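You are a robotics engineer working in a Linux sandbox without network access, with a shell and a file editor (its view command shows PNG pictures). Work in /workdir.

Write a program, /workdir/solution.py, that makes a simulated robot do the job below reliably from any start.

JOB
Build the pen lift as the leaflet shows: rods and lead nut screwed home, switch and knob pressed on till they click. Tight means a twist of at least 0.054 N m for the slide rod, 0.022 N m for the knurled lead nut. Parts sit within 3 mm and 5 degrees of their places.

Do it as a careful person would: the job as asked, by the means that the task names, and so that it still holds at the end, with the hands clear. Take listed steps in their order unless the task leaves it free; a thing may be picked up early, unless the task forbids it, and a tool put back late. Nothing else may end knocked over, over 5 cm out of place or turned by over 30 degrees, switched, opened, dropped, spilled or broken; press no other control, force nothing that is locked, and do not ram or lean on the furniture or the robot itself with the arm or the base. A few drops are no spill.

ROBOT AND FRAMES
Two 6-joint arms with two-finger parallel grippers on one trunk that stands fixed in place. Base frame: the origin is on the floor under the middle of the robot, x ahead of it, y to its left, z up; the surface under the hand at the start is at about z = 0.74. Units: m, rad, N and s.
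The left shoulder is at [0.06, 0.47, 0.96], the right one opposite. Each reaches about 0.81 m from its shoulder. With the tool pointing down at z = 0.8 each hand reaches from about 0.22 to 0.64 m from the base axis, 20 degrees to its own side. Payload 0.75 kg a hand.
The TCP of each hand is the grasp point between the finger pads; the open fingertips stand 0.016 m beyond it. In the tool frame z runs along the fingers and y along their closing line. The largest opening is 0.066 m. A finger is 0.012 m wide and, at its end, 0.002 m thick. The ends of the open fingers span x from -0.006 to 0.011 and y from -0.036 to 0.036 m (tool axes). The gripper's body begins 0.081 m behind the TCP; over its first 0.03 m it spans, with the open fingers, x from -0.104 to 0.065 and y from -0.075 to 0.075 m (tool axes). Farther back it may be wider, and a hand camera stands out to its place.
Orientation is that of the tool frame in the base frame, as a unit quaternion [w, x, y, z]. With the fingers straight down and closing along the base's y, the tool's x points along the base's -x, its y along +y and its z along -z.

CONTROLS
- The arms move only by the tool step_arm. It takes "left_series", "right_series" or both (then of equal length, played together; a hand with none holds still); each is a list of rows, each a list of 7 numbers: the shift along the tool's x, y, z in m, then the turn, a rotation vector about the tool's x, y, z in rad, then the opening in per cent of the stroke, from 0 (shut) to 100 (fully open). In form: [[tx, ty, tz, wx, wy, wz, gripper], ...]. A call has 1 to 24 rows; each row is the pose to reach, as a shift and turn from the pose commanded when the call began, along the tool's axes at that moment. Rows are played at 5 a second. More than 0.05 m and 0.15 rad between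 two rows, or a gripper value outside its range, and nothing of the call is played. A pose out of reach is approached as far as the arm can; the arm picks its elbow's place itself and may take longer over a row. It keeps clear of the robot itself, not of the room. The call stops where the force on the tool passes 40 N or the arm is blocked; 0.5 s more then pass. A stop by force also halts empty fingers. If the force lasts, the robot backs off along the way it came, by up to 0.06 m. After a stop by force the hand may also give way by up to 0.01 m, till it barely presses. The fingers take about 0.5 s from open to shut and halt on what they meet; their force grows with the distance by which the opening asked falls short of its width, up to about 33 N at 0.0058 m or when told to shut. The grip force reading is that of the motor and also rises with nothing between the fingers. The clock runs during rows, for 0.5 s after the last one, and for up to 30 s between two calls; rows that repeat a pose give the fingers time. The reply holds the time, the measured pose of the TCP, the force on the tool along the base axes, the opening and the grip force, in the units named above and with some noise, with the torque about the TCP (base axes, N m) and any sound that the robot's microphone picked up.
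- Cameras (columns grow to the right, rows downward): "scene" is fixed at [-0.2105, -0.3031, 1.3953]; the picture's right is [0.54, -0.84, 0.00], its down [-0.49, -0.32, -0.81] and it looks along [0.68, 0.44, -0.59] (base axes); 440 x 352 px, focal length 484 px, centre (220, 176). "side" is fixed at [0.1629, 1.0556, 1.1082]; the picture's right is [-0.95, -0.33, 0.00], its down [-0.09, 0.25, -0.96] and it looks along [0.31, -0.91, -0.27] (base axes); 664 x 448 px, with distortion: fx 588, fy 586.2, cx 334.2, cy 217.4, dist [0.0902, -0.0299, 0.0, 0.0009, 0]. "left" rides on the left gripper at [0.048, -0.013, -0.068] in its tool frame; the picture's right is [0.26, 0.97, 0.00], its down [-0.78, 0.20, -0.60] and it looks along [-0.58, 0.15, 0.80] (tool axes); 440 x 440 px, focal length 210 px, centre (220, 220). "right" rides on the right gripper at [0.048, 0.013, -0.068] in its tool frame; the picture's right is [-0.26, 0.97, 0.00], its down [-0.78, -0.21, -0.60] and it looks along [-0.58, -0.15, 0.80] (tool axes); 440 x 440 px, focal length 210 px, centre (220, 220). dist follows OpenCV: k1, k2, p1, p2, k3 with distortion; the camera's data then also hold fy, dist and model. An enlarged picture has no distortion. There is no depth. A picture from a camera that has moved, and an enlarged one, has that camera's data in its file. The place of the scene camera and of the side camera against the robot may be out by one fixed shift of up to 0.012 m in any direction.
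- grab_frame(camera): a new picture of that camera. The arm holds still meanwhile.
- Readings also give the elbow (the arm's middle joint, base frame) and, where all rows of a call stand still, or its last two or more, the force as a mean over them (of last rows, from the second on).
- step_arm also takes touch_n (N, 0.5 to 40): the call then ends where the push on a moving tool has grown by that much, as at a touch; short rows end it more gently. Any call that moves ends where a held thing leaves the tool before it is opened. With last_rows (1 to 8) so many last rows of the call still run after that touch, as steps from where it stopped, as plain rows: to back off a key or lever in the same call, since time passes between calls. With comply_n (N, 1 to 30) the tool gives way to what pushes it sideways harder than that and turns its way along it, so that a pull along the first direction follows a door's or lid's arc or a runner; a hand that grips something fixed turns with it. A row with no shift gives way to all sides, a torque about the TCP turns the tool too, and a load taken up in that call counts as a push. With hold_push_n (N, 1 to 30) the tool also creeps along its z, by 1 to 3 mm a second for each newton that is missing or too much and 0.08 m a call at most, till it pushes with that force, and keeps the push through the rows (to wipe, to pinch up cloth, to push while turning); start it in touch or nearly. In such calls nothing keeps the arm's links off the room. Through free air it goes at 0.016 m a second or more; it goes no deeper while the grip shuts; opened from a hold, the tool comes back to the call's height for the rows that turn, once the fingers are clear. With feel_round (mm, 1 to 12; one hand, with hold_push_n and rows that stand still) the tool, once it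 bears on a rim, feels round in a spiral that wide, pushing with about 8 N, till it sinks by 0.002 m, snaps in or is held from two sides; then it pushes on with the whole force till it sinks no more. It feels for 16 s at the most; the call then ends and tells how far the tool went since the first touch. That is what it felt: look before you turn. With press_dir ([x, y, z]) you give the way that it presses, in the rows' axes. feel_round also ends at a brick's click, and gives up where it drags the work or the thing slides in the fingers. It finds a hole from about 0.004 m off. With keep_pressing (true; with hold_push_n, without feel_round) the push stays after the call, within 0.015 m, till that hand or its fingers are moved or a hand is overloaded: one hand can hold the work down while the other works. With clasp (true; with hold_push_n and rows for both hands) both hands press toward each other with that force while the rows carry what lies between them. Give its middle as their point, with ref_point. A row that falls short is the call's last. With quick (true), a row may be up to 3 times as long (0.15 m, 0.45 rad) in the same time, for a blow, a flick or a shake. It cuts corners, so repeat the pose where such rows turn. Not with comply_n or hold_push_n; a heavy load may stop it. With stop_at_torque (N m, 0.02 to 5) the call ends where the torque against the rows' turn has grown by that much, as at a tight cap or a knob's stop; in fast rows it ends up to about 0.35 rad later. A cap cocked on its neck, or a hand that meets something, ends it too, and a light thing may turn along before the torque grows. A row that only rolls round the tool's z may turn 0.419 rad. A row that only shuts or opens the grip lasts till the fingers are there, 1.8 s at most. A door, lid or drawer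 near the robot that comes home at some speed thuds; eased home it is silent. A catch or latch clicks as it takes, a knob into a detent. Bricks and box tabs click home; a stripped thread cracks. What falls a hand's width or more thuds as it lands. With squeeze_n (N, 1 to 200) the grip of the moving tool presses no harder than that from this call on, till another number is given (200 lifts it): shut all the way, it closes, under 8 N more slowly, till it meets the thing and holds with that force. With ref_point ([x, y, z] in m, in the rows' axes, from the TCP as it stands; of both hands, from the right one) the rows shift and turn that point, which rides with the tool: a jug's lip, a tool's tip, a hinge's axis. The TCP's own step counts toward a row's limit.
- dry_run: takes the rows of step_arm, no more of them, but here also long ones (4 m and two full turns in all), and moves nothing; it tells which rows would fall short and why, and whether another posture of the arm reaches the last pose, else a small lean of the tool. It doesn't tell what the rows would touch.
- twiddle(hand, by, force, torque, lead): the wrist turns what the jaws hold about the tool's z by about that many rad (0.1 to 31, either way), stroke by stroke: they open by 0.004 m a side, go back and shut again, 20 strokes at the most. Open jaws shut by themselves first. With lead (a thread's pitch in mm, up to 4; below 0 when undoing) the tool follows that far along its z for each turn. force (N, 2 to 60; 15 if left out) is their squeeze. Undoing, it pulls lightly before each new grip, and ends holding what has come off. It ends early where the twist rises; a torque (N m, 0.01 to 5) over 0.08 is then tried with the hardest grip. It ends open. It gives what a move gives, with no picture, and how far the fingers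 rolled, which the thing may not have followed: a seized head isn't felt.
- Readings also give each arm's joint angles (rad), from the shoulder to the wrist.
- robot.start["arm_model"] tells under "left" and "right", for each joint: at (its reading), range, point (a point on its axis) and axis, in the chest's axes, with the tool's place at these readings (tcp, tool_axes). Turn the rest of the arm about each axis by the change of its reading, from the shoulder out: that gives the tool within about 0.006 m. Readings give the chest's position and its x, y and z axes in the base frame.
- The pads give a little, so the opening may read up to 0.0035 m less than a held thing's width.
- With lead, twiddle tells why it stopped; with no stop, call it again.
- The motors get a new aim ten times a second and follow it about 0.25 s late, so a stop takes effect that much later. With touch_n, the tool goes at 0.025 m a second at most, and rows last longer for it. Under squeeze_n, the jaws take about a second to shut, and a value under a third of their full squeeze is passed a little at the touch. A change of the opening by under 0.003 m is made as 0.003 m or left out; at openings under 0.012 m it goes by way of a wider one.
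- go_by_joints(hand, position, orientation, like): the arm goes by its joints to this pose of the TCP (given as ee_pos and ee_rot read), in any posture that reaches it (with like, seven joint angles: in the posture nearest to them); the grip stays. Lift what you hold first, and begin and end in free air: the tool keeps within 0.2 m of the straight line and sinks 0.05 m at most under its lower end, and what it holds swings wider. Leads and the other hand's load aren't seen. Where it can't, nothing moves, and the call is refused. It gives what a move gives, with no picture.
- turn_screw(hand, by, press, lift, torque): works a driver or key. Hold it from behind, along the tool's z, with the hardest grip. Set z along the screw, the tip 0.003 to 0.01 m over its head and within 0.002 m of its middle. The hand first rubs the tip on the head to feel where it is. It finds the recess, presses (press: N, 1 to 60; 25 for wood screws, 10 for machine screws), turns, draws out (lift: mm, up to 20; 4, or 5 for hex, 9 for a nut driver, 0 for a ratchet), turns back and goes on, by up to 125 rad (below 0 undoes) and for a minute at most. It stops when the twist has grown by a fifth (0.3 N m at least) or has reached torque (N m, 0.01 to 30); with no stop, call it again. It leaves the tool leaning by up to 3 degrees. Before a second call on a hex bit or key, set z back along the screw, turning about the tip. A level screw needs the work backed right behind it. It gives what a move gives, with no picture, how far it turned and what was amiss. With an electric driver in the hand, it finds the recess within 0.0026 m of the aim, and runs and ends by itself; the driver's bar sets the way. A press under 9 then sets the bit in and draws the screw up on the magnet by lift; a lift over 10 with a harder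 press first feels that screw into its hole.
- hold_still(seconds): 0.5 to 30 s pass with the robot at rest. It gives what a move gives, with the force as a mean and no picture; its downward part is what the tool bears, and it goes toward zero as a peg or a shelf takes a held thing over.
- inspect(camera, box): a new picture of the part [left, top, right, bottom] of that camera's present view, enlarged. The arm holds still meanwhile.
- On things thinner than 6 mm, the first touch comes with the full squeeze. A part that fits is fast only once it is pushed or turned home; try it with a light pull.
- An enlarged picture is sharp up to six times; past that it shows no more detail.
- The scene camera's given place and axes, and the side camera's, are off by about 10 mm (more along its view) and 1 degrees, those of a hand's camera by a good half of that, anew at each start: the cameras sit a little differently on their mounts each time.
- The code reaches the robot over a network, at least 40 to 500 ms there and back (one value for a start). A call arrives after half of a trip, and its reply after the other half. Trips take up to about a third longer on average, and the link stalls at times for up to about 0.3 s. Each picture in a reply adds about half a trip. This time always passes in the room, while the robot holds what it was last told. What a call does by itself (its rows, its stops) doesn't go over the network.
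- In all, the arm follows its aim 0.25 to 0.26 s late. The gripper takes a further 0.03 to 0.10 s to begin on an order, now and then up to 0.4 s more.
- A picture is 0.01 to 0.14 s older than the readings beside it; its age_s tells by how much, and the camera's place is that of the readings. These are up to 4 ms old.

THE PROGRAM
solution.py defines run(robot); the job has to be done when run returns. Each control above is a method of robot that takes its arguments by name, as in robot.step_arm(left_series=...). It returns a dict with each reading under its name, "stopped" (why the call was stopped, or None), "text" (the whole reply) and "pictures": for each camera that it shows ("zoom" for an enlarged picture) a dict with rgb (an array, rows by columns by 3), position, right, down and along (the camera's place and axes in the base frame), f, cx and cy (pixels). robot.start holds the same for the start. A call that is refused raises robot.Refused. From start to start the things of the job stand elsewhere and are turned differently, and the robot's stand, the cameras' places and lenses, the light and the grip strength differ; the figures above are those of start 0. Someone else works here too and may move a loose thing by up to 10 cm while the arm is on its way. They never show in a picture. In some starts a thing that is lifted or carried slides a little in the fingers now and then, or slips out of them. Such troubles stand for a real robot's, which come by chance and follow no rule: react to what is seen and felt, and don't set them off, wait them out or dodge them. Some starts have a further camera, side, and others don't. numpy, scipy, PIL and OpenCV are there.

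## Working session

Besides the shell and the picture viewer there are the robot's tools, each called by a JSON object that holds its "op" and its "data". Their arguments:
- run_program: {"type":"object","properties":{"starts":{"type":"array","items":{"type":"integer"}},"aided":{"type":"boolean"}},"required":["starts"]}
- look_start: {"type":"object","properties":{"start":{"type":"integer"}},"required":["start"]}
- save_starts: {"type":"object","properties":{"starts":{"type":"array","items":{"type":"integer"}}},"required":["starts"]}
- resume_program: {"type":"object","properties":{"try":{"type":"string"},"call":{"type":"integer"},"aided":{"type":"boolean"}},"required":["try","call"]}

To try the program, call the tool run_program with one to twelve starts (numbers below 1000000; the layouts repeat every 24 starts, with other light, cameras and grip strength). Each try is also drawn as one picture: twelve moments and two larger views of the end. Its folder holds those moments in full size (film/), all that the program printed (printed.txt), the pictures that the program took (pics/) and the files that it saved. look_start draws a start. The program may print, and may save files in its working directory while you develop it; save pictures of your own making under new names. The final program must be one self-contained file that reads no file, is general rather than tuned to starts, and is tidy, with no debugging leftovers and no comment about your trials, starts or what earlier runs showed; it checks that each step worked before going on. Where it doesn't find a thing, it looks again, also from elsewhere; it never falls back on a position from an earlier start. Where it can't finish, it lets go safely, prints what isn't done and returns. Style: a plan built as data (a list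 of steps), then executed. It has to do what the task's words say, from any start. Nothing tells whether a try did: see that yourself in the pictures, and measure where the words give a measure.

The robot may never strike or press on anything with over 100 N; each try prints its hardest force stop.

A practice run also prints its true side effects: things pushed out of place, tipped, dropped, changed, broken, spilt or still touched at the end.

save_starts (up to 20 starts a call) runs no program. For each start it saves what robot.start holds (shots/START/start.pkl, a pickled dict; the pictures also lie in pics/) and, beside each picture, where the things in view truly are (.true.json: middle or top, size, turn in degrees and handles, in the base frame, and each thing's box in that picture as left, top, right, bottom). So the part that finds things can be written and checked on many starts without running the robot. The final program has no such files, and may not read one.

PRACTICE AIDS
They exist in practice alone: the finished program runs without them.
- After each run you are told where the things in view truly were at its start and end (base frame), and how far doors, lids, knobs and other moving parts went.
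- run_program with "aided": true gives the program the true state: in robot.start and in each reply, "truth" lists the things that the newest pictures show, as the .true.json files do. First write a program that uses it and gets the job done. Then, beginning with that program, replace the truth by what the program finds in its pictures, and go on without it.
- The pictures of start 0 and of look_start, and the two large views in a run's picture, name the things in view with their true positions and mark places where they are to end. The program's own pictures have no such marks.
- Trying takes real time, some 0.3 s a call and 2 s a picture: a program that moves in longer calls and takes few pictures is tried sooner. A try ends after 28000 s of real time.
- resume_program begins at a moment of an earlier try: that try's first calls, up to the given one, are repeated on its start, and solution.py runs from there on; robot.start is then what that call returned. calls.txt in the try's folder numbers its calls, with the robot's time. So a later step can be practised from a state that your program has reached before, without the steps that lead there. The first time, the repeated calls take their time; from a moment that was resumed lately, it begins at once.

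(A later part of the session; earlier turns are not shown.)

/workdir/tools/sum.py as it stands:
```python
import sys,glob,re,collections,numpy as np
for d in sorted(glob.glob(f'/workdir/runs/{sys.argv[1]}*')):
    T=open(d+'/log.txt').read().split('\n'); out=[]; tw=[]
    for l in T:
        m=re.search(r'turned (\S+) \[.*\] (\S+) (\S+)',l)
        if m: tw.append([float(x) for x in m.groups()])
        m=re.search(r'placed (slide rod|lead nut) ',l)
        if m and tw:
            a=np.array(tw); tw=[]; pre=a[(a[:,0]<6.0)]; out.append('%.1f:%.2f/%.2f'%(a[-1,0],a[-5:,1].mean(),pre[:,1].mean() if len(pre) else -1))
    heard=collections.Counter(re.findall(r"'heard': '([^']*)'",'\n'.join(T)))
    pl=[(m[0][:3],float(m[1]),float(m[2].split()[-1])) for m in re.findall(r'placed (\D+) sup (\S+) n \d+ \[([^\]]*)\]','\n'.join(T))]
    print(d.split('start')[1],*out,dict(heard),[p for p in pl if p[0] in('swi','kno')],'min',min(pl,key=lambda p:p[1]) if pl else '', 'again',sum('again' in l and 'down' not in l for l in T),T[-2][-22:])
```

```bash
cd /workdir && cp -r src /tmp/src_033 && wc -l src/*.py && cat tools/mk.sh && python3 tools/sum.py 033 && df -h /workdir | tail -1
```

```text
   147 src/a_kin.py
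   357 src/b_fit.py
    77 src/c_hand.py
   234 src/d_arm.py
   151 src/e_parts.py
   117 src/f_survey.py
   173 src/g_bench.py
    39 src/h_plan.py
   267 src/i_grasp.py
   289 src/j_find.py
   182 src/k_look.py
   497 src/m_build.py
  2530 total
#!/bin/bash
cd /workdir; cat src/*.py exp/rec.py exp/$1.py > solution.py; python3 -c "import ast;ast.parse(open('solution.py').read())"
105 6.4:0.12/0.05 {'thud': 1} [] min ('mot', 0.68, 0.3) again 0 0s END cpu 231 mem 325
109 6.5:0.10/0.02 6.5:0.10/0.02 6.4:0.09/0.07 {'snap': 2, 'thud': 2} [('swi', 0.81, -0.1), ('kno', 0.7, 0.3)] min ('lea', 0.63, 1.4) again 0 0s END cpu 169 mem 324
111 6.5:0.10/0.01 6.6:0.08/0.02 6.4:0.10/0.02 {'snap': 2, 'thud': 1} [('swi', 0.83, 0.1), ('kno', 0.68, 0.2)] min ('red', 0.57, -1.2) again 0 3s END cpu 353 mem 324
112 6.6:0.10/0.03 {} [] min ('mot', 0.71, 0.1) again 0 8s END cpu 110 mem 322
113 6.4:0.10/0.04 6.4:0.11/0.03 6.4:0.08/0.04 {'snap': 2, 'thud': 2} [('swi', 0.8, 0.0), ('kno', 0.7, 0.2)] min ('red', 0.6, -0.9) again 0 7s END cpu 156 mem 324
119 {'thud': 1} [] min  again 0 5s END cpu 146 mem 325
121 6.5:0.10/0.02 6.5:0.11/0.00 6.4:0.10/0.03 {'snap': 2, 'thud': 1} [('swi', 0.82, 0.5), ('kno', 0.65, 0.2)] min ('lea', 0.58, 1.4) again 0 1s END cpu 150 mem 325
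127 6.4:0.09/0.07 6.4:0.11/0.03 6.4:0.10/0.05 {'snap': 2, 'thud': 1} [('swi', 0.78, 0.2), ('kno', 0.63, 0.3)] min ('red', 0.53, -1.1) again 0 2s END cpu 179 mem 325
/dev/vda        252G  7.6G   74G  10% /
```

```bash
cd /workdir && cat src/m_build.py
```

```text
# ---------------------------------------------------------------- taking parts up and setting them down

class Handler(Surveyor):
    def __init__(self, robot):
        super().__init__(robot)
        self.fitting = None

    def pick(self, grasp):
        arm, thing, kind = grasp.arm, grasp.thing, grasp.thing.kind
        log("== pick", kind.name, arm.hand, "cost", grasp.cost, "lean", np.degrees(lean_of(grasp.hold)), "tilt", np.degrees(tilt_of(thing.pose)))  #D
        self.travel(arm, grasp.hover, grasp.opening)
        view = arm.look_at(apply(thing.pose, kind.shape.skin), 12 * MM)
        lies_flat = abs(np.sin(2 * tilt_of(thing.pose))) < 0.01 and kind.name not in HOLDERS
        doubt = spread(4, 0.5, 3, 0.5) if lies_flat else spread(4, 2, 3, 0.5)
        fit = best_fit([view], kind.shape, [thing.pose], doubt, screens=self.bench.solids(thing))
        show("hover " + kind.name, view, kind.shape, fit, thing.pose)  #D
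        if fit.support < 0.3:
            self.bench.emptied.append(thing.pose[:3, 3])
            raise Trouble(f"the {kind.name} is not where it was", thing)
        thing.pose, goal = fit.pose, fit.pose @ inv(grasp.hold)
        if kind.folds == 0 and tilt_of(fit.pose) < 0.1:
            goal = shifted(grasp.pose, apply(goal, PADS) - apply(grasp.pose, PADS))
        arm.settle(shifted(goal, grasp.up * (grasp.over + 6 * MM)), within=1.5 * MM, tries=2)
        arm.settle(goal, within=0.8 * MM, tries=3)
        miss = apply(goal, PADS) - apply(arm.pose, PADS)  #D
        arm.grip(0)
        log("gripped", miss / MM, arm.width / MM, arm.reply[arm.hand + "_finger_force"])  #D
        if abs(arm.width + 1.3 * MM - grasp.width) > 2.5 * MM:
            raise Trouble(f"the {kind.name} is not between the fingers", thing)
        arm.load, thing.width, thing.is_fast = thing, arm.width, False
        thing.hold = thing.first_hold = grasp.squared(inv(arm.pose) @ thing.pose)
        if kind is not BASE:
            self.withdraw(arm, 55 * MM if kind.name in HOLDERS else HOVER)
            self.check_hold(arm, 0.0)
            self.bench.emptied.append(thing.pose[:3, 3])
        return arm

    def sees_hold(self, arm, inertia=0.08):
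        """Measures how the part sits in the fingers; a change counts if it fits the picture better by `inertia`."""
        thing, kind = arm.load, arm.load.kind
        if arm.width < thing.width - 3 * MM:
            raise Trouble(f"the {kind.name} has slipped out of the fingers", thing)
        doubt = np.r_[np.array([3, 0.15, 3]) * MM, np.radians([1, 5, 2 if kind.folds else 0.5])]
        skin, pivot = apply(thing.hold, kind.shape.skin), apply(inv(thing.hold), PADS)
        for reach, tips, slides in ((4, (0, -0.06, 0.06, -0.15, 0.15), (0,)), (10, np.r_[0:7, -6:0] * 0.1, (0, -5, 5, 10))):
            view = arm.look_at(apply(arm.pose, skin[skin[:, 2] > -0.02]), (reach + 3) * MM).seen_from(arm.mount)
            guesses = [nudged(thing.hold, np.r_[0, 0, z * MM, 0, a, 0], PADS) for a in tips for z in slides]
            fit = best_fit([uncover(view, skin)], kind.shape, guesses, doubt, reach * MM, (), pivot, reach, 0.5 * MM)
            same = Fit([view], kind.shape, thing.hold, doubt / 1000, reach=MM, pivot=pivot)
            fit = same if same.support > fit.support - inertia else fit
            show("held " + kind.name, view, kind.shape, fit, thing.hold)  #D
            if fit.support > (0.4 if reach == 4 else 0.25):
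                thing.hold = fit.pose
                return True
        return False

    def check_hold(self, arm, inertia=0.08):
        if not self.sees_hold(arm, inertia):
            raise Trouble(f"the {arm.load.kind.name} does not sit well in the fingers", arm.load)

    def withdraw(self, arm, height):
        """Lifts the hand straight up, as far towards this height as it reaches."""
        if not arm.aim_known:
            arm.restate_aim()
        for pose in (shifted(arm.pose, EZ * h) for h in np.arange(height, 0, -4 * MM)):
            if arm.joints_for(pose, 0.993) is not None:
                return arm.glide(pose, step=7 * MM)

    def let_go(self, arm, gap=9 * MM):
        arm.grip(max(arm.width, arm.load.width if arm.load else 0) + gap, squeeze_n=200)
        if arm.load:
            arm.load.hold = arm.load = None

    def sighting_pose(self, arm, entry, target):
        """A pose near the entry from which the camera sees the target past the held part."""
        shape = arm.load.kind.shape
        ring = target + (24 if arm.load.kind is MOTOR else 9) * MM * np.array([heading(a * np.pi / 4) for a in range(8)])
        best = np.inf, shifted(entry, EZ * 10 * MM)
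        offsets = [d * heading(a) + EZ * 0.016 for d in (0.015, 0.03, 0.045) for a in np.arange(12) * np.pi / 6]
        for pose in [shifted(entry, offset) for offset in offsets + [EZ * 0.016, EZ * 0.035]]:
            way = [blend(pose, shifted(entry, EZ * 10 * MM), s) for s in np.linspace(0, 0.9, 7)]
            room = self.bench.room(arm, way, arm.width)
            if room is None:
                continue
            held, lens = pose @ arm.load.hold, arm.lens(pose)
            hidden = np.any([other.hides(apply(inv(at), lens.pose[:3, 3]), apply(inv(at), ring + EZ * 3 * MM), MM)
                             for other, at in ((shape, held), (self.bench.assembly(), self.bench.base.pose))], 0)
            swept = np.vstack([balls_at(at @ arm.load.hold, shape.skin) for at in way])
            room = min(room, self.bench.gaps(swept, far=0.015).min() - 2 * MM)
            cost = (10 * np.mean(hidden | ~lens.shows(lens.project(ring), 20)) + 3 * tightness(room) + 20 * (room < MM)
                    + norm((pose - entry)[:3, 3]) / 0.03 + 2 * angle_between(lens.pose[:3, 3] - target, EZ))
            best = (cost, pose) if cost < best[0] else best
        return best[1]

    def line_up(self, arm, shape, pose, place, entry):
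        """Brings the held part near the entry to its place on a shape; returns the tool's pose with the part there."""
        thing, seat = arm.load, inv(pose) @ place
        mouth = seat[:3, 3] + EZ * entry
        self.travel(arm, self.sighting_pose(arm, shifted(place @ inv(thing.hold), EZ * entry), apply(pose, mouth)))
        self.check_hold(arm)
        held = [(thing.kind.shape, arm.pose @ thing.hold)]
        if thing.kind.folds:
            view = arm.look_at(apply(pose, shape.skin), 8 * MM)
            fit = best_fit([view], shape, [pose], spread(3, 0.01, 1, 0.5), 6 * MM, held)
            show("whole", view, shape, fit, pose)  #D
            pose = fit.pose if fit.support > 0.35 and fit.count > 60 else pose
        radius = (38 if thing.kind is MOTOR else 18) * MM
        for pad, enough in ((6 * MM, 0.33), (18 * MM, 0.28)):
            view, near = arm.look(apply(pose, mouth), radius + pad - 6 * MM), shape.near(mouth, radius + 2 * (pad - 6 * MM))
            fit = best_fit([view], near, [pose], spread(pad / 3 / MM, 0.01, 0.3, 0.05), pad, held, mouth, cell=0.35 * MM)
            show("mouth " + thing.kind.name, view, near, fit, pose)  #D
            if fit.support > enough:
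                return fit.pose @ seat @ inv(thing.hold)
        raise Trouble(f"the place for the {thing.kind.name} is not to be seen")

    @staticmethod
    def height(arm, home):
        """How far the held part still is above its place."""
        return ((arm.pose - home) @ arm.load.hold)[2, 3]

    def enter(self, arm, home, entry, depth):
        """Lowers the part past a height at which it may catch, feeling round with a light push if it does."""
        tip = arm.load.hold[:3, 3]
        if self.height(arm, home) > entry + 6 * MM:
            arm.glide(shifted(home, EZ * (entry + 4 * MM)), False, 7 * MM)
        arm.glide(shifted(home, EZ * (entry - 1.5 * MM)), False, 2 * MM, push=2.0)
        log("entered", entry / MM, (apply(arm.pose, tip) - apply(home, tip) - EZ * entry) / MM)  #D
        for radius in (2.5 * MM, 4 * MM):
            if self.height(arm, home) > entry - depth:
                self.wiggle(arm, home, radius)
                log("wiggled", (apply(arm.pose, tip) - apply(home, tip) - EZ * entry) / MM)  #D
        if self.height(arm, home) > entry - depth:
            raise Trouble(f"the {arm.load.kind.name} does not go in")

    def wiggle(self, arm, home, radius):
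        centre = shifted(home, EZ * (self.height(arm, home) - 1.5 * MM))
        tip = apply(centre, arm.load.hold[:3, 3])
        twist = 10 * radius * (arm.load.kind in (MOTOR, SWITCH)) + 4 * radius * (arm.load.kind is BRIDGE)
        spiral = [nudged(centre, np.r_[radius * s * heading(18 * s), EZ * twist * np.sin(29 * s)], tip)
                  for s in np.linspace(0.1, 1, 19)]
        arm.follow([arm.reach(pose) for pose in spiral + [centre]], False, arm.push)

    def slide_in(self, arm, home, entries, ends_on_thread=False):
        if len(entries) and self.height(arm, home) > entries[0]:
            arm.settle(shifted(home, EZ * (entries[0] + 5 * MM)), arm.load.hold[:3, 3], 0.7 * MM, 5)
            log("over entry", (((home - arm.pose) @ arm.load.hold)[:3, 3] + EZ * (entries[0] + 5 * MM)) / MM)  #D
        for entry in entries:
            if self.height(arm, home) > entry - 2.5 * MM:
                self.enter(arm, home, entry, (-3.5 if ends_on_thread and entry == entries[-1] else 2.5) * MM)

    def put_down(self, arm):
        thing, bench = arm.load, self.bench
        way = way_down(bench, arm, thing, thing.hold, arm.width, self.left, thorough=True)
        if way is None:
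            raise Trouble(f"there is no place to set the {thing.kind.name} down")
        log("put down", way[0], way[1][:3, 3] / MM)  #D
        if thing.kind.name in HOLDERS and way[1][2, 2] > 0.9:
            depth = (35.4 if thing.kind is ROD else 42.5) * MM
            home = self.line_up(arm, *bench.fixtures[0], way[1], depth)
            self.slide_in(arm, home, [depth, depth - 10 * MM])
        else:
            self.travel(arm, shifted(way[1] @ inv(thing.hold), EZ * 0.02))
            self.sees_hold(arm)
            home = way[1] @ inv(thing.hold)
        arm.glide(home, False, 5 * MM, push=1.0)
        thing.pose = plainest(thing.kind, shifted(way[1], ((arm.pose - home) @ thing.hold)[:3, 3] * [1, 1, 0]))
        bench.emptied = [place for place in bench.emptied if norm(place - thing.pose[:3, 3]) > 0.025]
        self.let_go(arm, 12 * MM)
        self.withdraw(arm, max(HOVER, thing.pose[2, 3] + thing.kind.height - arm.pose[2, 3] + 0.025))

    def choose(self, things, step=None):
        """A grasp of one of these parts or, failing that, of a loose part that is in the way."""
        bench = self.bench
        grasp = best_grasp(bench, self.arms, [t for t in things if not any(o.covers(t) for o in bench.loose())], step)
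        neighbours = sorted(((o.distance(t.middle), i) for t in things for i, o in enumerate(bench.loose()) if o is not t))
        for other in [bench.loose()[i] for distance, i in neighbours[:4] if distance < 0.12]:
            if grasp is None and best_grasp(bench, self.arms, [t for t in things if t is not other], step, other):
                grasp = best_grasp(bench, self.arms, [other])
        grasp = grasp or best_grasp(bench, self.arms, things, step)
        if grasp is None:
            raise Trouble(f"there is no room to take the {things[0].kind.name}", things[0])
        return grasp

    def free_hand(self, arm):
        """Lifts a hand clear, with its part if that is loose; returns a part that has fallen out of it."""
        bench, thing = self.bench, arm.load
        if thing and arm.width > thing.width - 3 * MM and thing is not bench.base and not thing.turns:
            over_base = bench.base.distance(apply(arm.pose, PADS) * [1, 1, 0] + EZ * bench.level) < 0.01
            self.withdraw(arm, bench.level + (0.18 if over_base else 0.07) - (arm.pose @ thing.hold)[2, 3])
            self.fitting = None
            return None
        if thing and thing is not bench.base and not self.fitting:
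            thing.pose = arm.pose @ thing.hold
        if arm.opening == 0 or thing:
            self.let_go(arm)
        if arm.pose[2, 3] < bench.level + 0.2:
            self.withdraw(arm, 0.06)
        return None if self.fitting else thing

    def recover(self, trouble):
        """Brings both hands up again, and looks for whatever is no longer where it was."""
        bench = self.bench
        lost = {trouble.thing, *[self.free_hand(arm) for arm in self.arms]} - {None, bench.base}
        for arm in self.laden():
            arm.load.troubles += 1
            if arm.load.troubles % 3:
                return
            self.put_down(arm)
        bench.things = [t for t in bench.things if t not in lost]
        for thing in lost:
            self.look_for(thing.kind, np.r_[thing.middle[:2], bench.level])
        if not lost:
            self.find_base()

    def laden(self):
        return [arm for arm in self.arms if arm.load]

    def attempt(self, action, *arguments, tries=14):
        """Repeats an action until it reports that it is done, putting things right after each trouble."""
        trouble = None
        for _ in range(tries):
            try:
                if trouble:
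                    self.recover(trouble)
                    trouble = None
                if action(*arguments):
                    return
            except (Trouble, self.robot.Refused) as error:
                print(f"Trying again: {error}.")
                fail(); peek(self, self.left.pose[:3, 3], 0.1, ("scene",))  #D
                trouble = error if isinstance(error, Trouble) else Trouble(str(error))
        raise trouble or Trouble("it takes too many moves")

    def finish(self):
        for arm in self.arms:
            for action in (self.free_hand, self.put_down, self.park):
                try:
                    if arm.load or action != self.put_down:
                        action(arm)
                except (Trouble, self.robot.Refused) as error:
                    print(f"While clearing away: {error}.")


# ---------------------------------------------------------------- building

class Builder(Handler):
    def prepare(self):
        """Uncovers hidden parts, clears the ground round the pen lift, and draws the base within reach."""
        bench = self.bench
        for arm in self.laden():
            self.put_down(arm)
        for cover in bench.loose(BRIDGE) + bench.loose(CARRIAGE):
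            under = [thing for thing in bench.loose() if cover.covers(thing)]
            if not cover.moved and (under or any(bench.lacks(step.kind) for step in PLAN)):
                place = cover.middle
                self.put_down(self.pick(self.choose([cover])))
                cover.moved = norm(cover.middle - place) > 0.01
                bench.things = [thing for thing in bench.things if thing not in under]
                self.search(self.overview(place))
                return False
        goal = working_place(bench, self.left)
        way = np.vstack([apply(blend(bench.base.pose, goal, s), BASE.shape.skin) for s in np.linspace(0, 1, 5)])
        bench.planned = [(bench.assembly(PLAN), goal)]
        moves = norm(goal - bench.base.pose) > 0.005
        for thing in bench.loose():
            if thing.kind.name in HOLDERS or thing.moved or norm(thing.middle - goal[:3, 3]) > 0.2:
                continue
            in_the_way = moves and thing.kind.shape.distance(apply(inv(thing.pose), way)).min() < 0.008
            with bench.as_planned():
                grasp = best_grasp(bench, self.arms, [thing])
            if in_the_way or thing.kind is not MOTOR and (grasp is None or grasp.cost > 3.5):
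                thing.moved = True
                grasp = self.choose([thing])
                thing.moved, grasp.thing.moved = grasp.thing.moved, True
                self.put_down(self.pick(grasp))
                return False
        if moves:
            self.slide_base(goal)
        self.find_base()
        return True

    def slide_base(self, goal):
        bench = self.bench
        grasps = [g for arm in self.arms for g in grasps_of(arm, bench.base)
                  if arm.joints_for(goal @ inv(g.hold)) is not None and g.is_free(bench)]
        if not grasps:
            raise Trouble("there is no room to take the base")
        arm = self.pick(min(grasps, key=lambda g: g.cost + 25 * max(g.arm.kin.stretch(g.pose) - 0.85, 0)))
        end = goal @ inv(bench.base.hold)
        for pose, lift in ((arm.pose, 5 * MM), (end, 5 * MM), (end, 0)):
            arm.glide(shifted(pose, EZ * lift), False, 4 * MM)
        bench.bare |= BASE.shape.distance(apply(inv(bench.base.pose), table_grid(bench.CELL, bench.level))
                                          .reshape(-1, 3)).reshape(bench.bare.shape) < 0.012
        bench.move_base(goal)
        self.let_go(arm)
        self.withdraw(arm, HOVER)

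    def fit_part(self, step):
        """One move of a part towards its place; True once it is there and fast."""
        bench = self.bench
        if self.fitting:
            return self.check_fit(step, *self.fitting)
        if not self.laden():
            if not bench.loose(step.kind):
                self.look_for(step.kind)
            if not bench.loose(step.kind):
                raise GivingUp(f"no {step.kind.name} is to be found")
            self.pick(self.choose(bench.loose(step.kind), step))
        arm = self.laden()[0]
        thing = arm.load
        way = arm is self.left and thing.kind is step.kind and way_in(bench, arm, step, thing.hold, arm.width)
        if way:
            _, seat, fall = way
            home = self.line_up(arm, bench.assembly(), bench.base.pose, bench.base.pose @ seat, step.entries[0])
            self.fitting = thing, seat, fall
            self.drive_home(arm, home, step, fall)
        else:
            self.put_down(arm)
        return False

    def drive_home(self, arm, home, step, fall):
        thing = arm.load
        arm.clicked, thing.is_fast = thing.is_fast, step.finish == "release"
        entries = step.entries[step.entries > fall] - fall
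        thing.is_fast = getattr(self, step.finish)(arm, shifted(home, EZ * fall), entries, step)
        thing.attempts += 1
        self.withdraw(arm, 0.045)

    def check_fit(self, step, thing, seat, fall):
        """Looks whether the part is home; takes hold of it again if it isn't."""
        arm, bench = self.left, self.bench
        thing.pose = bench.base.pose @ seat
        seen = self.height_in_place(thing, seat, step.entries[0])
        if seen is None:
            self.fitting = None
            raise Trouble(f"the {step.kind.name} is not in its place", thing)
        height, view = seen
        if thing.kind is MOTOR and label_shares([tint(view)], thing.pose)[0] < 0.3:
            if not turn_to_label(thing, [view] + self.close_ups([thing])):
                self.fitting = None
                return False
        if height < 2.2 * MM and (thing.is_fast or thing.attempts > (1 if step.lead else 3)):
            if not thing.is_fast:
                print(f"The {step.kind.name} looks home, but could not be felt or heard to be fast.")
            thing.seat, self.fitting = seat, None
            bench.move_base(bench.base.pose)
            return True
        log("again", height / MM, thing.is_fast)  #D
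        thing.pose = shifted(bench.base.pose @ seat, EZ * height)
        home = bench.base.pose @ seat @ inv(thing.first_hold)
        self.travel(arm, shifted(home, EZ * (max(step.entries[0], height + 0.03) + 0.01)), thing.width + 12 * MM)
        arm.settle(shifted(home, EZ * max(height, fall)), within=MM, tries=2)
        arm.grip(0)
        if abs(arm.width - thing.width) > 2.5 * MM:
            raise Trouble(f"the {step.kind.name} is not between the fingers")
        arm.load, thing.hold = thing, inv(arm.pose) @ thing.pose
        if thing.turns:
            thing.turns = float(np.clip(THREAD_TURNS - (height - 0.5 * MM) / step.lead, 0, thing.turns))
        self.drive_home(arm, shifted(arm.pose, -EZ * height), step, fall)
        return False

    def release(self, arm, home, entries, step):
        """Slides the part down as far as the hand has room, and lets go."""
        self.slide_in(arm, home, entries)
        arm.glide(home, False, 5 * MM, push=1.5)
        log("down", ((arm.pose - home) @ arm.load.hold)[:3, 3] / MM)  #D
        if self.height(arm, home) > 3 * MM:
            self.wiggle(arm, home, 2.5 * MM)
            arm.glide(home, False, 5 * MM, push=1.5)
            log("down again", ((arm.pose - home) @ arm.load.hold)[:3, 3] / MM)  #D
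        self.let_go(arm)
        return True

    def screw(self, arm, home, entries, step):
        """Turns the part down its thread, the last of the way in short strokes, till the fingers slip round it."""
        thing, side = arm.load, arm.kin.side
        if not thing.turns:
            self.slide_in(arm, home, entries, ends_on_thread=True)
        place, angle, height = home @ thing.hold, arm.reach(home)[5], self.height(arm, home)
        short, twists = 7 * MM / thing.width, []

        def pose_at(roll, h):
            return place @ frame(EZ * h, turn(-EZ * side * (roll - angle))) @ inv(thing.hold)

        def rolls_within(by):
            """The wrist's angles over a turn by this much, as far as its range and the room allow."""
            end = np.clip(arm.q[5] + side * by, -2.9, 2.9)
            rolls = np.linspace(arm.q[5], end, 2 + int(abs(end - arm.q[5]) / 0.12))
            rooms = [self.bench.room(arm, [pose_at(roll, height + 4 * MM)], arm.width) for roll in rolls[1:]]
            return rolls[:1 + [room is None or room < -1.5 * MM for room in rooms + [None]].index(True)]

        def sweep(by, sink=0.0, push=0.0):
            rolls = rolls_within(by)
            turns = np.abs(rolls - rolls[0]) / (2 * np.pi)
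            poses = [pose_at(roll, height - sink * n) for roll, n in zip(rolls, turns)]
            arm.follow([arm.reach(pose) for pose in poses[::-3][::-1]], False, push, quick=True)
            return turns[-1]

        if not thing.turns:
            thing.turns = 0.01
            thing.turns += sweep(6, step.lead, push=2.0)
            height = self.height(arm, home)
            if thing.kind is ROD:
                arm.glide(pose_at(arm.q[5], height + 4 * MM), False)
                log("pulled", thing.turns, height / MM, (self.height(arm, home) - height) / MM)  #D
            if self.height(arm, home) > height + 2.9 * MM:
                height += 3 * MM
                sweep(-6)
                thing.turns = 0.0
                raise Trouble(f"the thread of the {thing.kind.name} has not caught")
        for _ in range(60):
            arm.grip(thing.width + 7 * MM, squeeze_n=200)
            stroke = max(2 * np.pi * (THREAD_TURNS - 0.2 - thing.turns), short)
            if stroke == short and not twists or np.ptp(rolls_within(stroke)) < min(stroke, 2) - 0.05:
                thing.hold = thing.hold @ frame(EZ * (apply(inv(thing.hold), PADS) - thing.kind.pinches[0][0]))
                sweep(-6)
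                at = shifted(place, EZ * max(THREAD_TURNS - thing.turns, 0) * step.lead)
                place, twists = shifted(place, self.drift_of(arm, thing.kind, at)), []
                arm.settle(pose_at(arm.q[5], height), within=0.8 * MM, tries=1)
            arm.grip(0, squeeze_n=step.squeeze)
            if abs(arm.width - thing.width) > 3 * MM:
                raise Trouble(f"the {thing.kind.name} is not between the fingers")
            sink = step.lead * (thing.turns < THREAD_TURNS)
            turns = sweep(stroke, sink)
            thing.turns, height = thing.turns + turns, height - turns * sink
            if stroke == short:
                twists.append(arm.reply[arm.hand + "_torque"][2])
            log("turned", thing.turns, ((arm.pose @ thing.hold)[:3, 3] - place[:3, 3]) / MM, arm.reply["left_torque"][2], 0.0)  #D
            is_tight = thing.turns > THREAD_TURNS + 0.4 and len(twists) >= 5 and np.mean(twists[-5:]) > 0.075
            if is_tight or thing.turns > THREAD_TURNS + 1.8:
                break
        self.let_go(arm, 7 * MM)
        return is_tight

    def drift_of(self, arm, kind, pose):
        """How far to the side of a pose on the pen lift a part is seen."""
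        view = arm.look_at(apply(pose, kind.shape.skin), 7 * MM)
        screens = [(self.bench.assembly(), self.bench.base.pose)]
        fit = best_fit([view], kind.shape, [pose], spread(2, 0.3, 0.1, 0.5), 5 * MM, screens,
                       apply(inv(pose) @ arm.pose, PADS), cell=0.5 * MM)
        show("drift " + kind.name, view, kind.shape, fit, pose)  #D
        return (fit.pivot - apply(arm.pose, PADS)) * [1, 1, 0] * (fit.support > 0.4)

    def snap(self, arm, home, entries, step):
        """Presses the part into a shallow pocket till it clicks; where it lands on the rim, tries next to it."""
        tip = arm.load.hold[:3, 3]
        for x, y in ((-0.3, 0), (-1.1, 0), (0.5, 0), (-0.3, 0.9), (-0.3, -0.9), (-1.9, 0), (1.3, 0)):
            if not arm.clicked:
                goal = aim = home @ frame([x * MM, y * MM, 0])
                arm.settle(shifted(goal, EZ * (entries[0] + 5 * MM)), tip, 0.7 * MM, 3)
                for height in (entries[0] + 3 * MM, entries[0] + MM, entries[0] - MM, 0):
                    arm.glide(shifted(aim, EZ * height), False)
                    aim = shifted(aim, 0.7 * (apply(goal, tip) - apply(arm.pose, tip)) * [1, 1, 0])
                    log("eased", x, y, (apply(arm.pose, tip) - apply(goal, tip)) / MM)  #D
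                arm.press_until_click(shifted(goal, EZ * self.height(arm, goal)), 15)
        if not arm.clicked:
            raise Trouble(f"the {step.kind.name} does not go in")
        self.let_go(arm)
        return True

    def press(self, arm, home, entries, step):
        """Presses the part on until it clicks: first in the grip, then with the fingertips on its top."""
        place = home @ arm.load.hold
        self.slide_in(arm, home, entries)
        arm.glide(home, False, 2 * MM, push=2.0)
        self.wiggle(arm, home, 2 * MM)
        height = self.height(arm, home)
        log("press from", height / MM)  #D
        arm.press_until_click(shifted(home, EZ * height), 12)
        self.let_go(arm)
        if not arm.clicked:
            self.withdraw(arm, 0.02)
            R = tool_axes(np.arctan2(arm.pose[0, 1], -arm.pose[1, 1]))
            top = frame(place[:3, 3] + EZ * (step.kind.height + height) - R @ PADS, R)
            arm.grip(9.5 * MM)
            arm.settle(shifted(top, EZ * 6 * MM), within=0.8 * MM)
            arm.glide(top, False, 2 * MM, push=2.0)
            arm.press_until_click(shifted(top, EZ * (arm.pose - top)[2, 3]), 27)
        return arm.clicked


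def run(robot):
    builder, left = Builder(robot), list(PLAN)
    try:
        builder.survey()
        save(builder, "s")  #D
        builder.attempt(builder.prepare, tries=16)
        while left:
            save(builder, len(PLAN) - len(left))  #D
            builder.attempt(builder.fit_part, left[0])
            print(f"Step {left[0].number}: the {left.pop(0).kind.name} is in place.")
    except (Trouble, GivingUp, robot.Refused) as error:
        print(f"Stopping: {error}. Not fitted: {', '.join(step.kind.name for step in left)}.")
        fail()  #D
    builder.finish()
```

```bash
cd /workdir && cat src/i_grasp.py src/h_plan.py
```

```text
# ---------------------------------------------------------------- choosing grasps

PITCHES = np.radians([0] + [side * lean for lean in (10, 20, 30, 37, 43, 47, 51, 56) for side in (1, -1)])
HOVER = 35 * MM
RELAY = 3.0


def tilt_of(pose):
    return float(np.arccos(np.clip(pose[2, 2], -1, 1)))


def plainest(kind, pose):
    """Of the poses that look alike, the one with the top highest and, for a round part, a level y axis."""
    if kind.flips and pose[2, 2] < 0:
        pose = pose @ frame(EZ * kind.height, turn(EX * np.pi))
    if kind.folds == 0:
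        pose = pose @ frame(R=turn(EZ * np.arctan2(pose[2, 1], pose[2, 0])))
    return pose


def awkwardness(arm, pose):
    """Grows as the arm gets near its full stretch or the ends of its joints."""
    q = arm.joints_for(pose, 0.997)
    stretch = arm.kin.stretch(pose)
    return max(stretch - 0.94, 0) / 0.04 + max(0.5 - q[4], 0) * 3 + 0.2 * abs(q[3]) + max(abs(q[5]) - 2.6, 0) * 3


def tightness(room):
    return max(8 * MM - room, 0) ** 2 / (4 * MM) ** 2


class Grasp:
    """A way to take a part where it lies: the tool's pose, and the part's pose in the tool frame.

    Fingers that close `askew` (rad) to a part's flat sides swing it round where it lies.
    """

    def __init__(self, arm, thing, pose, pinch, askew, cost):
        self.arm, self.thing, self.pose, self.askew, self.cost = arm, thing, pose, askew, cost
        self.point, self.closing, self.width = pinch
        self.hold = inv(pose) @ thing.pose
        self.opening = None
        self.up = unit(EZ - pose[:3, 1] * pose[2, 1])
        self.over = apply(thing.pose, thing.kind.shape.skin)[:, 2].max() - apply(pose, PADS)[2]

    @property
    def hover(self):
        return shifted(self.pose, self.up * max(HOVER, self.over + 18 * MM))

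    @cached_property
    def held(self):
        return self.squared(self.hold)

    def squared(self, hold):
        """A part's pose in the tool frame once the closing fingers have centred and squared it."""
        point = apply(hold, self.point)
        return nudged(hold, np.r_[-EY * point[1], turn_vector(swing(hold[:3, :3] @ self.closing, EY))], point)

    def swings_clear(self, bench, *skip):
        skin = self.thing.kind.shape.skin
        upper = skin[apply(self.thing.pose, skin)[:, 2] > self.thing.middle[2]]
        swept = np.vstack([balls_at(self.pose @ blend(self.hold, self.held, s), upper) for s in (0.5, 1)])
        return bench.gaps(swept, self.thing, *skip, table=False).min() > 2 * MM

    def is_free(self, bench, *skip):
        """Settles how far the fingers open; False if they have no room."""
        if self.askew and not self.swings_clear(bench, *skip):
            return False
        way = [blend(self.pose, self.hover, s) for s in (0, 0.25, 0.6, 1)]
        for gap in np.array([8, 5, 3]) * MM + 0.015 * self.askew:
            gap = min(gap, (STROKE - self.width) / 2)
            room = bench.room(self.arm, way, self.width + 2 * gap, *skip)
            if room is None:
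                return False
            if room > 0.4 * MM:
                rooms = [bench.room(self.arm, [shifted(self.pose, EZ * 5 * MM)], width, self.thing, *skip)
                         for width in (self.width, self.width + 2 * gap)]
                if None not in rooms and min(rooms) > (2.5 if gap > 4 * MM else 1) * MM:
                    self.opening = self.width + 2 * gap
                    self.cost += tightness(min(*rooms, gap + 2 * MM))
                    return True
        return False


def grasps_at(arm, thing, pinch, askew):
    """The grasps at one pinch of a part that the arm can reach."""
    point, closing, width = pinch
    across = thing.pose[:3, :3] @ closing
    slope, lever = abs(across[2]), norm((apply(thing.pose, point) - thing.middle)[:2])
    if slope > 0.5 or lever * thing.kind.weight > 0.05:
        return
    tips = apply(thing.pose, point) - EZ * 1.5 * MM * np.sin(tilt_of(thing.pose)) ** 2
    is_low = point[2] < 5 * MM or thing.kind is BASE
    lines = [(turn(EZ * yaw) @ across, 4 * slope + 8 * askew) for yaw in {askew, -askew}]
    if thing.kind.folds and 0.03 < slope < 0.27 and not askew:
        lines.append((unit(across * [1, 1, 0]), 8 * slope))
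    for (y, cost), side, pitch in product(lines, (1, -1), PITCHES):
        z = unit(y * y[2] - EZ)
        R = np.c_[side * np.cross(y, z), side * y, z] @ turn(EY * pitch)
        pose = frame(tips - R @ PADS + EZ * 3 * MM * abs(np.sin(pitch)) * is_low, R)
        if arm.joints_for(pose) is not None:
            cost += 2 * abs(pitch) + max(abs(point[0]) - 0.025, 0) / 0.01 + awkwardness(arm, pose)
            yield Grasp(arm, thing, pose, (point, side * closing, width), askew, cost)


def grasps_of(arm, thing):
    """The grasps of a part that the arm can reach, the easiest first."""
    found = []
    for askew in (0, 0.2, 0.4, 0.6) if thing.kind.folds and thing.kind.weight < 1 else (0,):
        if all(grasp.cost > 8 * askew - 1 for grasp in found):
            found += [grasp for pinch in thing.kind.pinches for grasp in grasps_at(arm, thing, pinch, askew)]
    return sorted(found, key=lambda grasp: grasp.cost)


def lean_of(hold):
    """How far the hand leans when the part in it is upright."""
    return float(np.arccos(np.clip(-hold[2, 2], -1, 1)))


def way_in(bench, arm, step, hold, width):
    """The best turn of a held part for a step: cost, the part's pose on the base, height of release. Or None."""
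    if lean_of(hold) > step.pitch + np.radians(4):
        return None
    best, count = None, step.kind.folds or 16
    for k in range(count):
        seat = step.seat @ frame(R=turn(EZ * 2 * np.pi * k / count))
        home = bench.base.pose @ seat @ inv(hold)
        top = shifted(home, EZ * (step.entries[0] + 12 * MM))
        if arm.joints_for(top) is None:
            continue
        for fall in np.linspace(0, step.fall, 1 + int(np.ceil(step.fall / 0.007))):
            low = shifted(home, EZ * (fall + 3 * MM))
            room = bench.room(arm, [low, blend(low, top, 0.5), top], width + 8 * MM)
            if room is not None and room > 2.5 * MM:
                cost = tightness(room) + awkwardness(arm, top) + fall / 0.02 + 0.3 * abs(seat[0, :3] @ hold[0, :3])
                cost += max(arm.kin.side * arm.joints_for(top)[5] + 2.2, 0) / 2 if step.lead else 0
                if best is None or cost < best[0]:
                    best = cost, seat, fall
                if room > 8 * MM:
                    break
    return best


def landings(kind, hold):
    """A held part's poses at rest over the origin, upright and lying, as far as the hand can lean."""
    back = -hold[2, :3]
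    side = unit(np.cross(hold[1, :3], EZ))
    side = (np.round(side) if kind.folds else side) * np.sign(side @ back)
    turns = [swing(up, EZ) for up in (EZ, side) if up @ back > np.cos(np.radians(72))]
    return [frame(-R @ kind.middle * [1, 1, 0] - EZ * (kind.shape.skin @ R[2]).min(), R) for R in turns]


def resting_places(bench, thing, rest, fitter):
    """Places to set a part down, with a cost that is low where the fitting arm can take it up well."""
    kind = thing.kind
    if kind.name in HOLDERS and rest[2, 2] > 0.9:
        return [(0.0, p) for p in bench.holders(kind) if bench.gaps(np.r_[p + EZ * 0.07, 0][None], thing)[0] > 0.01]
    with bench.as_planned():
        spots = bench.spots(thing)
    spare = spots[:, 3] - np.linalg.norm(apply(rest, kind.shape.skin)[:, :2], axis=1).max() * (0.6 if kind.radius > 0.06 else 1)
    reach = np.linalg.norm(spots[:, :2] - fitter.kin.shoulder[:2], axis=1)
    centre = (bench.planned[0][1] if bench.planned else bench.base.pose)[:2, 3]
    from_base = np.linalg.norm(spots[:, :2] - centre, axis=1)
    away = np.linalg.norm(spots[:, :3] - thing.middle, axis=1)
    cost = (np.maximum(0.025 - spare, 0) / 0.012 + np.maximum(np.abs(reach - 0.43) - 0.1, 0) ** 2 / 0.04 ** 2
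            + np.maximum(0.15 - from_base, 0) / 0.03 + away + np.maximum(0.1 - away, 0) / 0.03
            + np.maximum(0.32 - spots[:, 0], 0) / 0.04)
    return [(cost[i], spots[i, :3]) for i in np.argsort(cost) if spare[i] > 6 * MM and cost[i] < 40]


def is_handy(bench, arms, thing, pose):
    """Whether a part set down like this can be taken up so that it comes nearer to being fitted."""
    lean, arms = (0.05, arms[:1]) if pose[2, 2] > 0.9 else (np.radians(55), arms)
    grasps = [g for arm in arms for g in grasps_of(arm, Thing(thing.kind, pose)) if lean_of(g.held) < lean]
    with bench.as_planned():
        return any(grasp.is_free(bench, thing) for grasp in grasps)


def way_down(bench, arm, thing, hold, width, fitter, thorough=False):
    """The best way to set a held part down: cost and the part's pose there. Or None."""
    ways = (way_to_rest(bench, arm, thing, hold, width, fitter, rest, check)
            for rest in landings(thing.kind, hold) for check in [True] * thorough + [False])
    return next(filter(None, ways), None)


def way_to_rest(bench, arm, thing, hold, width, fitter, rest, thorough):
    tool = rest @ inv(hold)
    turns = [frame(R=turn(EZ * a)) for a in np.arange(12) * np.pi / 6]
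    wrists = np.array([apply(T @ tool, -EZ * arm.kin.hand) for T in turns]) + EZ * HOVER - arm.kin.shoulder
    skin = thing.kind.shape.skin[apply(rest, thing.kind.shape.skin)[:, 2] > 5 * MM]
    best, tried = None, []
    for cost, place in resting_places(bench, thing, rest, fitter):
        if len(tried) > 25 or best and cost > best[0]:
            break
        within = np.linalg.norm(wrists + place, axis=1) < 0.975 * (arm.kin.upper + arm.kin.fore)
        if not within.any() or any(norm(place - other) < 0.015 for other in tried):
            continue
        tried.append(place)
        for index in np.flatnonzero(within):
            pose = shifted(turns[index] @ rest, place)
            low = pose @ inv(hold)
            top = shifted(low, EZ * HOVER)
            if arm.joints_for(top) is None or best and cost + awkwardness(arm, top) > best[0]:
                continue
            room = bench.room(arm, [shifted(low, EZ * 7 * MM), top], width + 10 * MM, thing)
            clear = thing.kind.name in HOLDERS or bench.gaps(balls_at(pose, skin), thing).min() > 4.5 * MM
            if room is not None and room > 4 * MM and clear:
                total = cost + awkwardness(arm, top) + tightness(room)
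                if (best is None or total < best[0]) and (not thorough or is_handy(bench, [fitter, arm], thing, pose)):
                    best = total, pose
    return best and (best[0] + RELAY * (1 if rest[2, 2] > 0.9 else 3), best[1])


def working_place(bench, arm):
    """The nearest pose, along a free way, at which the arm can work straight down on all of the base."""
    start, skin = bench.base.pose, BASE.shape.skins[0]
    skin = skin[(np.abs(skin[:, :2]) > [0.08, 0.05]).any(1) & (skin[:, 2] < 0.008)]
    wrists = np.array([[ROD_X, ROD_Y, 150], [-ROD_X, ROD_Y, 150], [0, ROD_Y, 205]]) * MM + EZ * arm.kin.hand
    front = table_grid(bench.CELL, 0)[np.argmax(bench.bare.mean(1) > 0.2), 0, 0]

    def stretch(pose):
        return np.linalg.norm(apply(pose, wrists) - arm.kin.shoulder, axis=1).max() / (arm.kin.upper + arm.kin.fore)

    def cost(pose):
        return 10 * max(stretch(pose) - 0.95, 0) + norm((pose - start)[:3, 3]) + 0.1 * abs(yaw_of(inv(start) @ pose))

    def gap(pose):
        points = apply(pose, skin)
        clear = bench.gaps(balls_at(pose, skin), *bench.things, table=False).min()
        return min(clear, points[:, 0].min() - front - 0.02)

    if stretch(start) < 0.972:
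        return start
    poses = [shifted(start @ frame(R=turn(EZ * yaw)), [x, y, 0]) for x in np.arange(0, -0.2, -0.01)
             for y in np.arange(-2, 6) * 0.01 for yaw in (0, -0.1, 0.1)]
    needed = min(8 * MM, gap(start) - MM)
    return next(pose for pose in sorted(poses, key=cost) if all(gap(blend(start, pose, s)) > needed for s in (1, 0.5)))


def best_grasp(bench, arms, things, step=None, *skip):
    """The grasp that brings one of these parts nearest to being fitted; without a step, to being set aside."""
    best, least = None, np.inf
    grasps = [grasp for thing in things for arm in arms for grasp in grasps_of(arm, thing)]

    def is_direct(grasp):
        return step is not None and grasp.arm is arms[0] and lean_of(grasp.held) < step.pitch + np.radians(2)

    def at_least(grasp):
        return grasp.cost + RELAY * (0 if is_direct(grasp) else 1 if lean_of(grasp.held) < np.radians(60) else 3)

    ways = {}
    for grasp in sorted(grasps, key=at_least):
        if at_least(grasp) > least - 0.2:
            break
        alike = grasp.held[:3, 2:] if grasp.thing.kind.folds == 0 else grasp.held[:3]
        key = grasp.arm, grasp.thing, (np.round(alike, 2) + 0.0).tobytes()
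        if grasp.cost + ways.get(key, 0) > least - 0.2 or not grasp.is_free(bench, *skip):
            continue
        if key not in ways:
            way = (is_direct(grasp) and way_in(bench, grasp.arm, step, grasp.held, grasp.width)
                   or way_down(bench, grasp.arm, grasp.thing, grasp.held, grasp.width, arms[0]))
            ways[key] = way[0] if way else np.inf
        if grasp.cost + ways[key] < least:
            best, least = grasp, grasp.cost + ways[key]
    return best


# ---------------------------------------------------------------- the plan

class Step:
    """One part's way into the pen lift. Heights are those of its underside over the table, in mm.

    It meets the shaft or hole that guides it at the first of the `entries`; the others are further
    heights at which it may catch. `finish` is how it is made fast, `pitch` how far the hand may lean
    (degrees), and `fall` how far it may slide down by itself after the fingers have opened.
    """

    def __init__(self, number, kind, x, y, z, entries, finish="release", pitch=30, fall=0, lead=0, squeeze=35):
        self.number, self.kind, self.finish = number, kind, finish
        self.seat = frame(np.array([x, ROD_Y + y, z]) * MM)
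        self.entries = (np.array(entries) - z) * MM
        self.pitch, self.fall, self.lead, self.squeeze = np.radians(pitch), fall * MM, lead * MM, squeeze


THREAD_TURNS = 6
PLAN = [
    Step(2, MOTOR, 0, 0, 14, [21.4]),
    Step(3, ROD, ROD_X, 0, 22, [28.5], "screw", pitch=0, lead=1),
    Step(3, ROD, -ROD_X, 0, 22, [28.5], "screw", pitch=0, lead=1),
    Step(4, SLEEVE, ROD_X, 0, 30, [145, 135], fall=35),
    Step(4, SLEEVE, -ROD_X, 0, 30, [145, 135], fall=35),
    Step(5, CARRIAGE, 0, 0, 64, [168, 145, 135, 118], fall=20),
    Step(6, BUSH, ROD_X, 0, 68, [145, 135, 80]),
    Step(6, BUSH, -ROD_X, 0, 68, [145, 135, 80]),
    Step(7, NUT, 0, 0, 80, [168, 118, 87.5], "screw", pitch=0, lead=1.25, squeeze=15),
    Step(7, SWITCH, SEAT_X, 0, 80, [83.5], "snap", pitch=10),
    Step(8, BUMPER, ROD_X, 0, 97, [145, 135], fall=5),
    Step(8, BUMPER, -ROD_X, 0, 97, [145, 135], fall=5),
    Step(9, BRIDGE, 0, 0, 135, [168, 145], pitch=20),
    Step(10, BEARING, 0, 0, 142, [168, 147], pitch=20, fall=6),
    Step(11, KNOB, 0, 0, 157.5, [168], "press", pitch=10),
    Step(12, PEN, 0, PEN_Y, 18, [80, 68]),
    Step(13, WEIGHT, 0, PEN_Y, 86, [126], fall=20),
]
```

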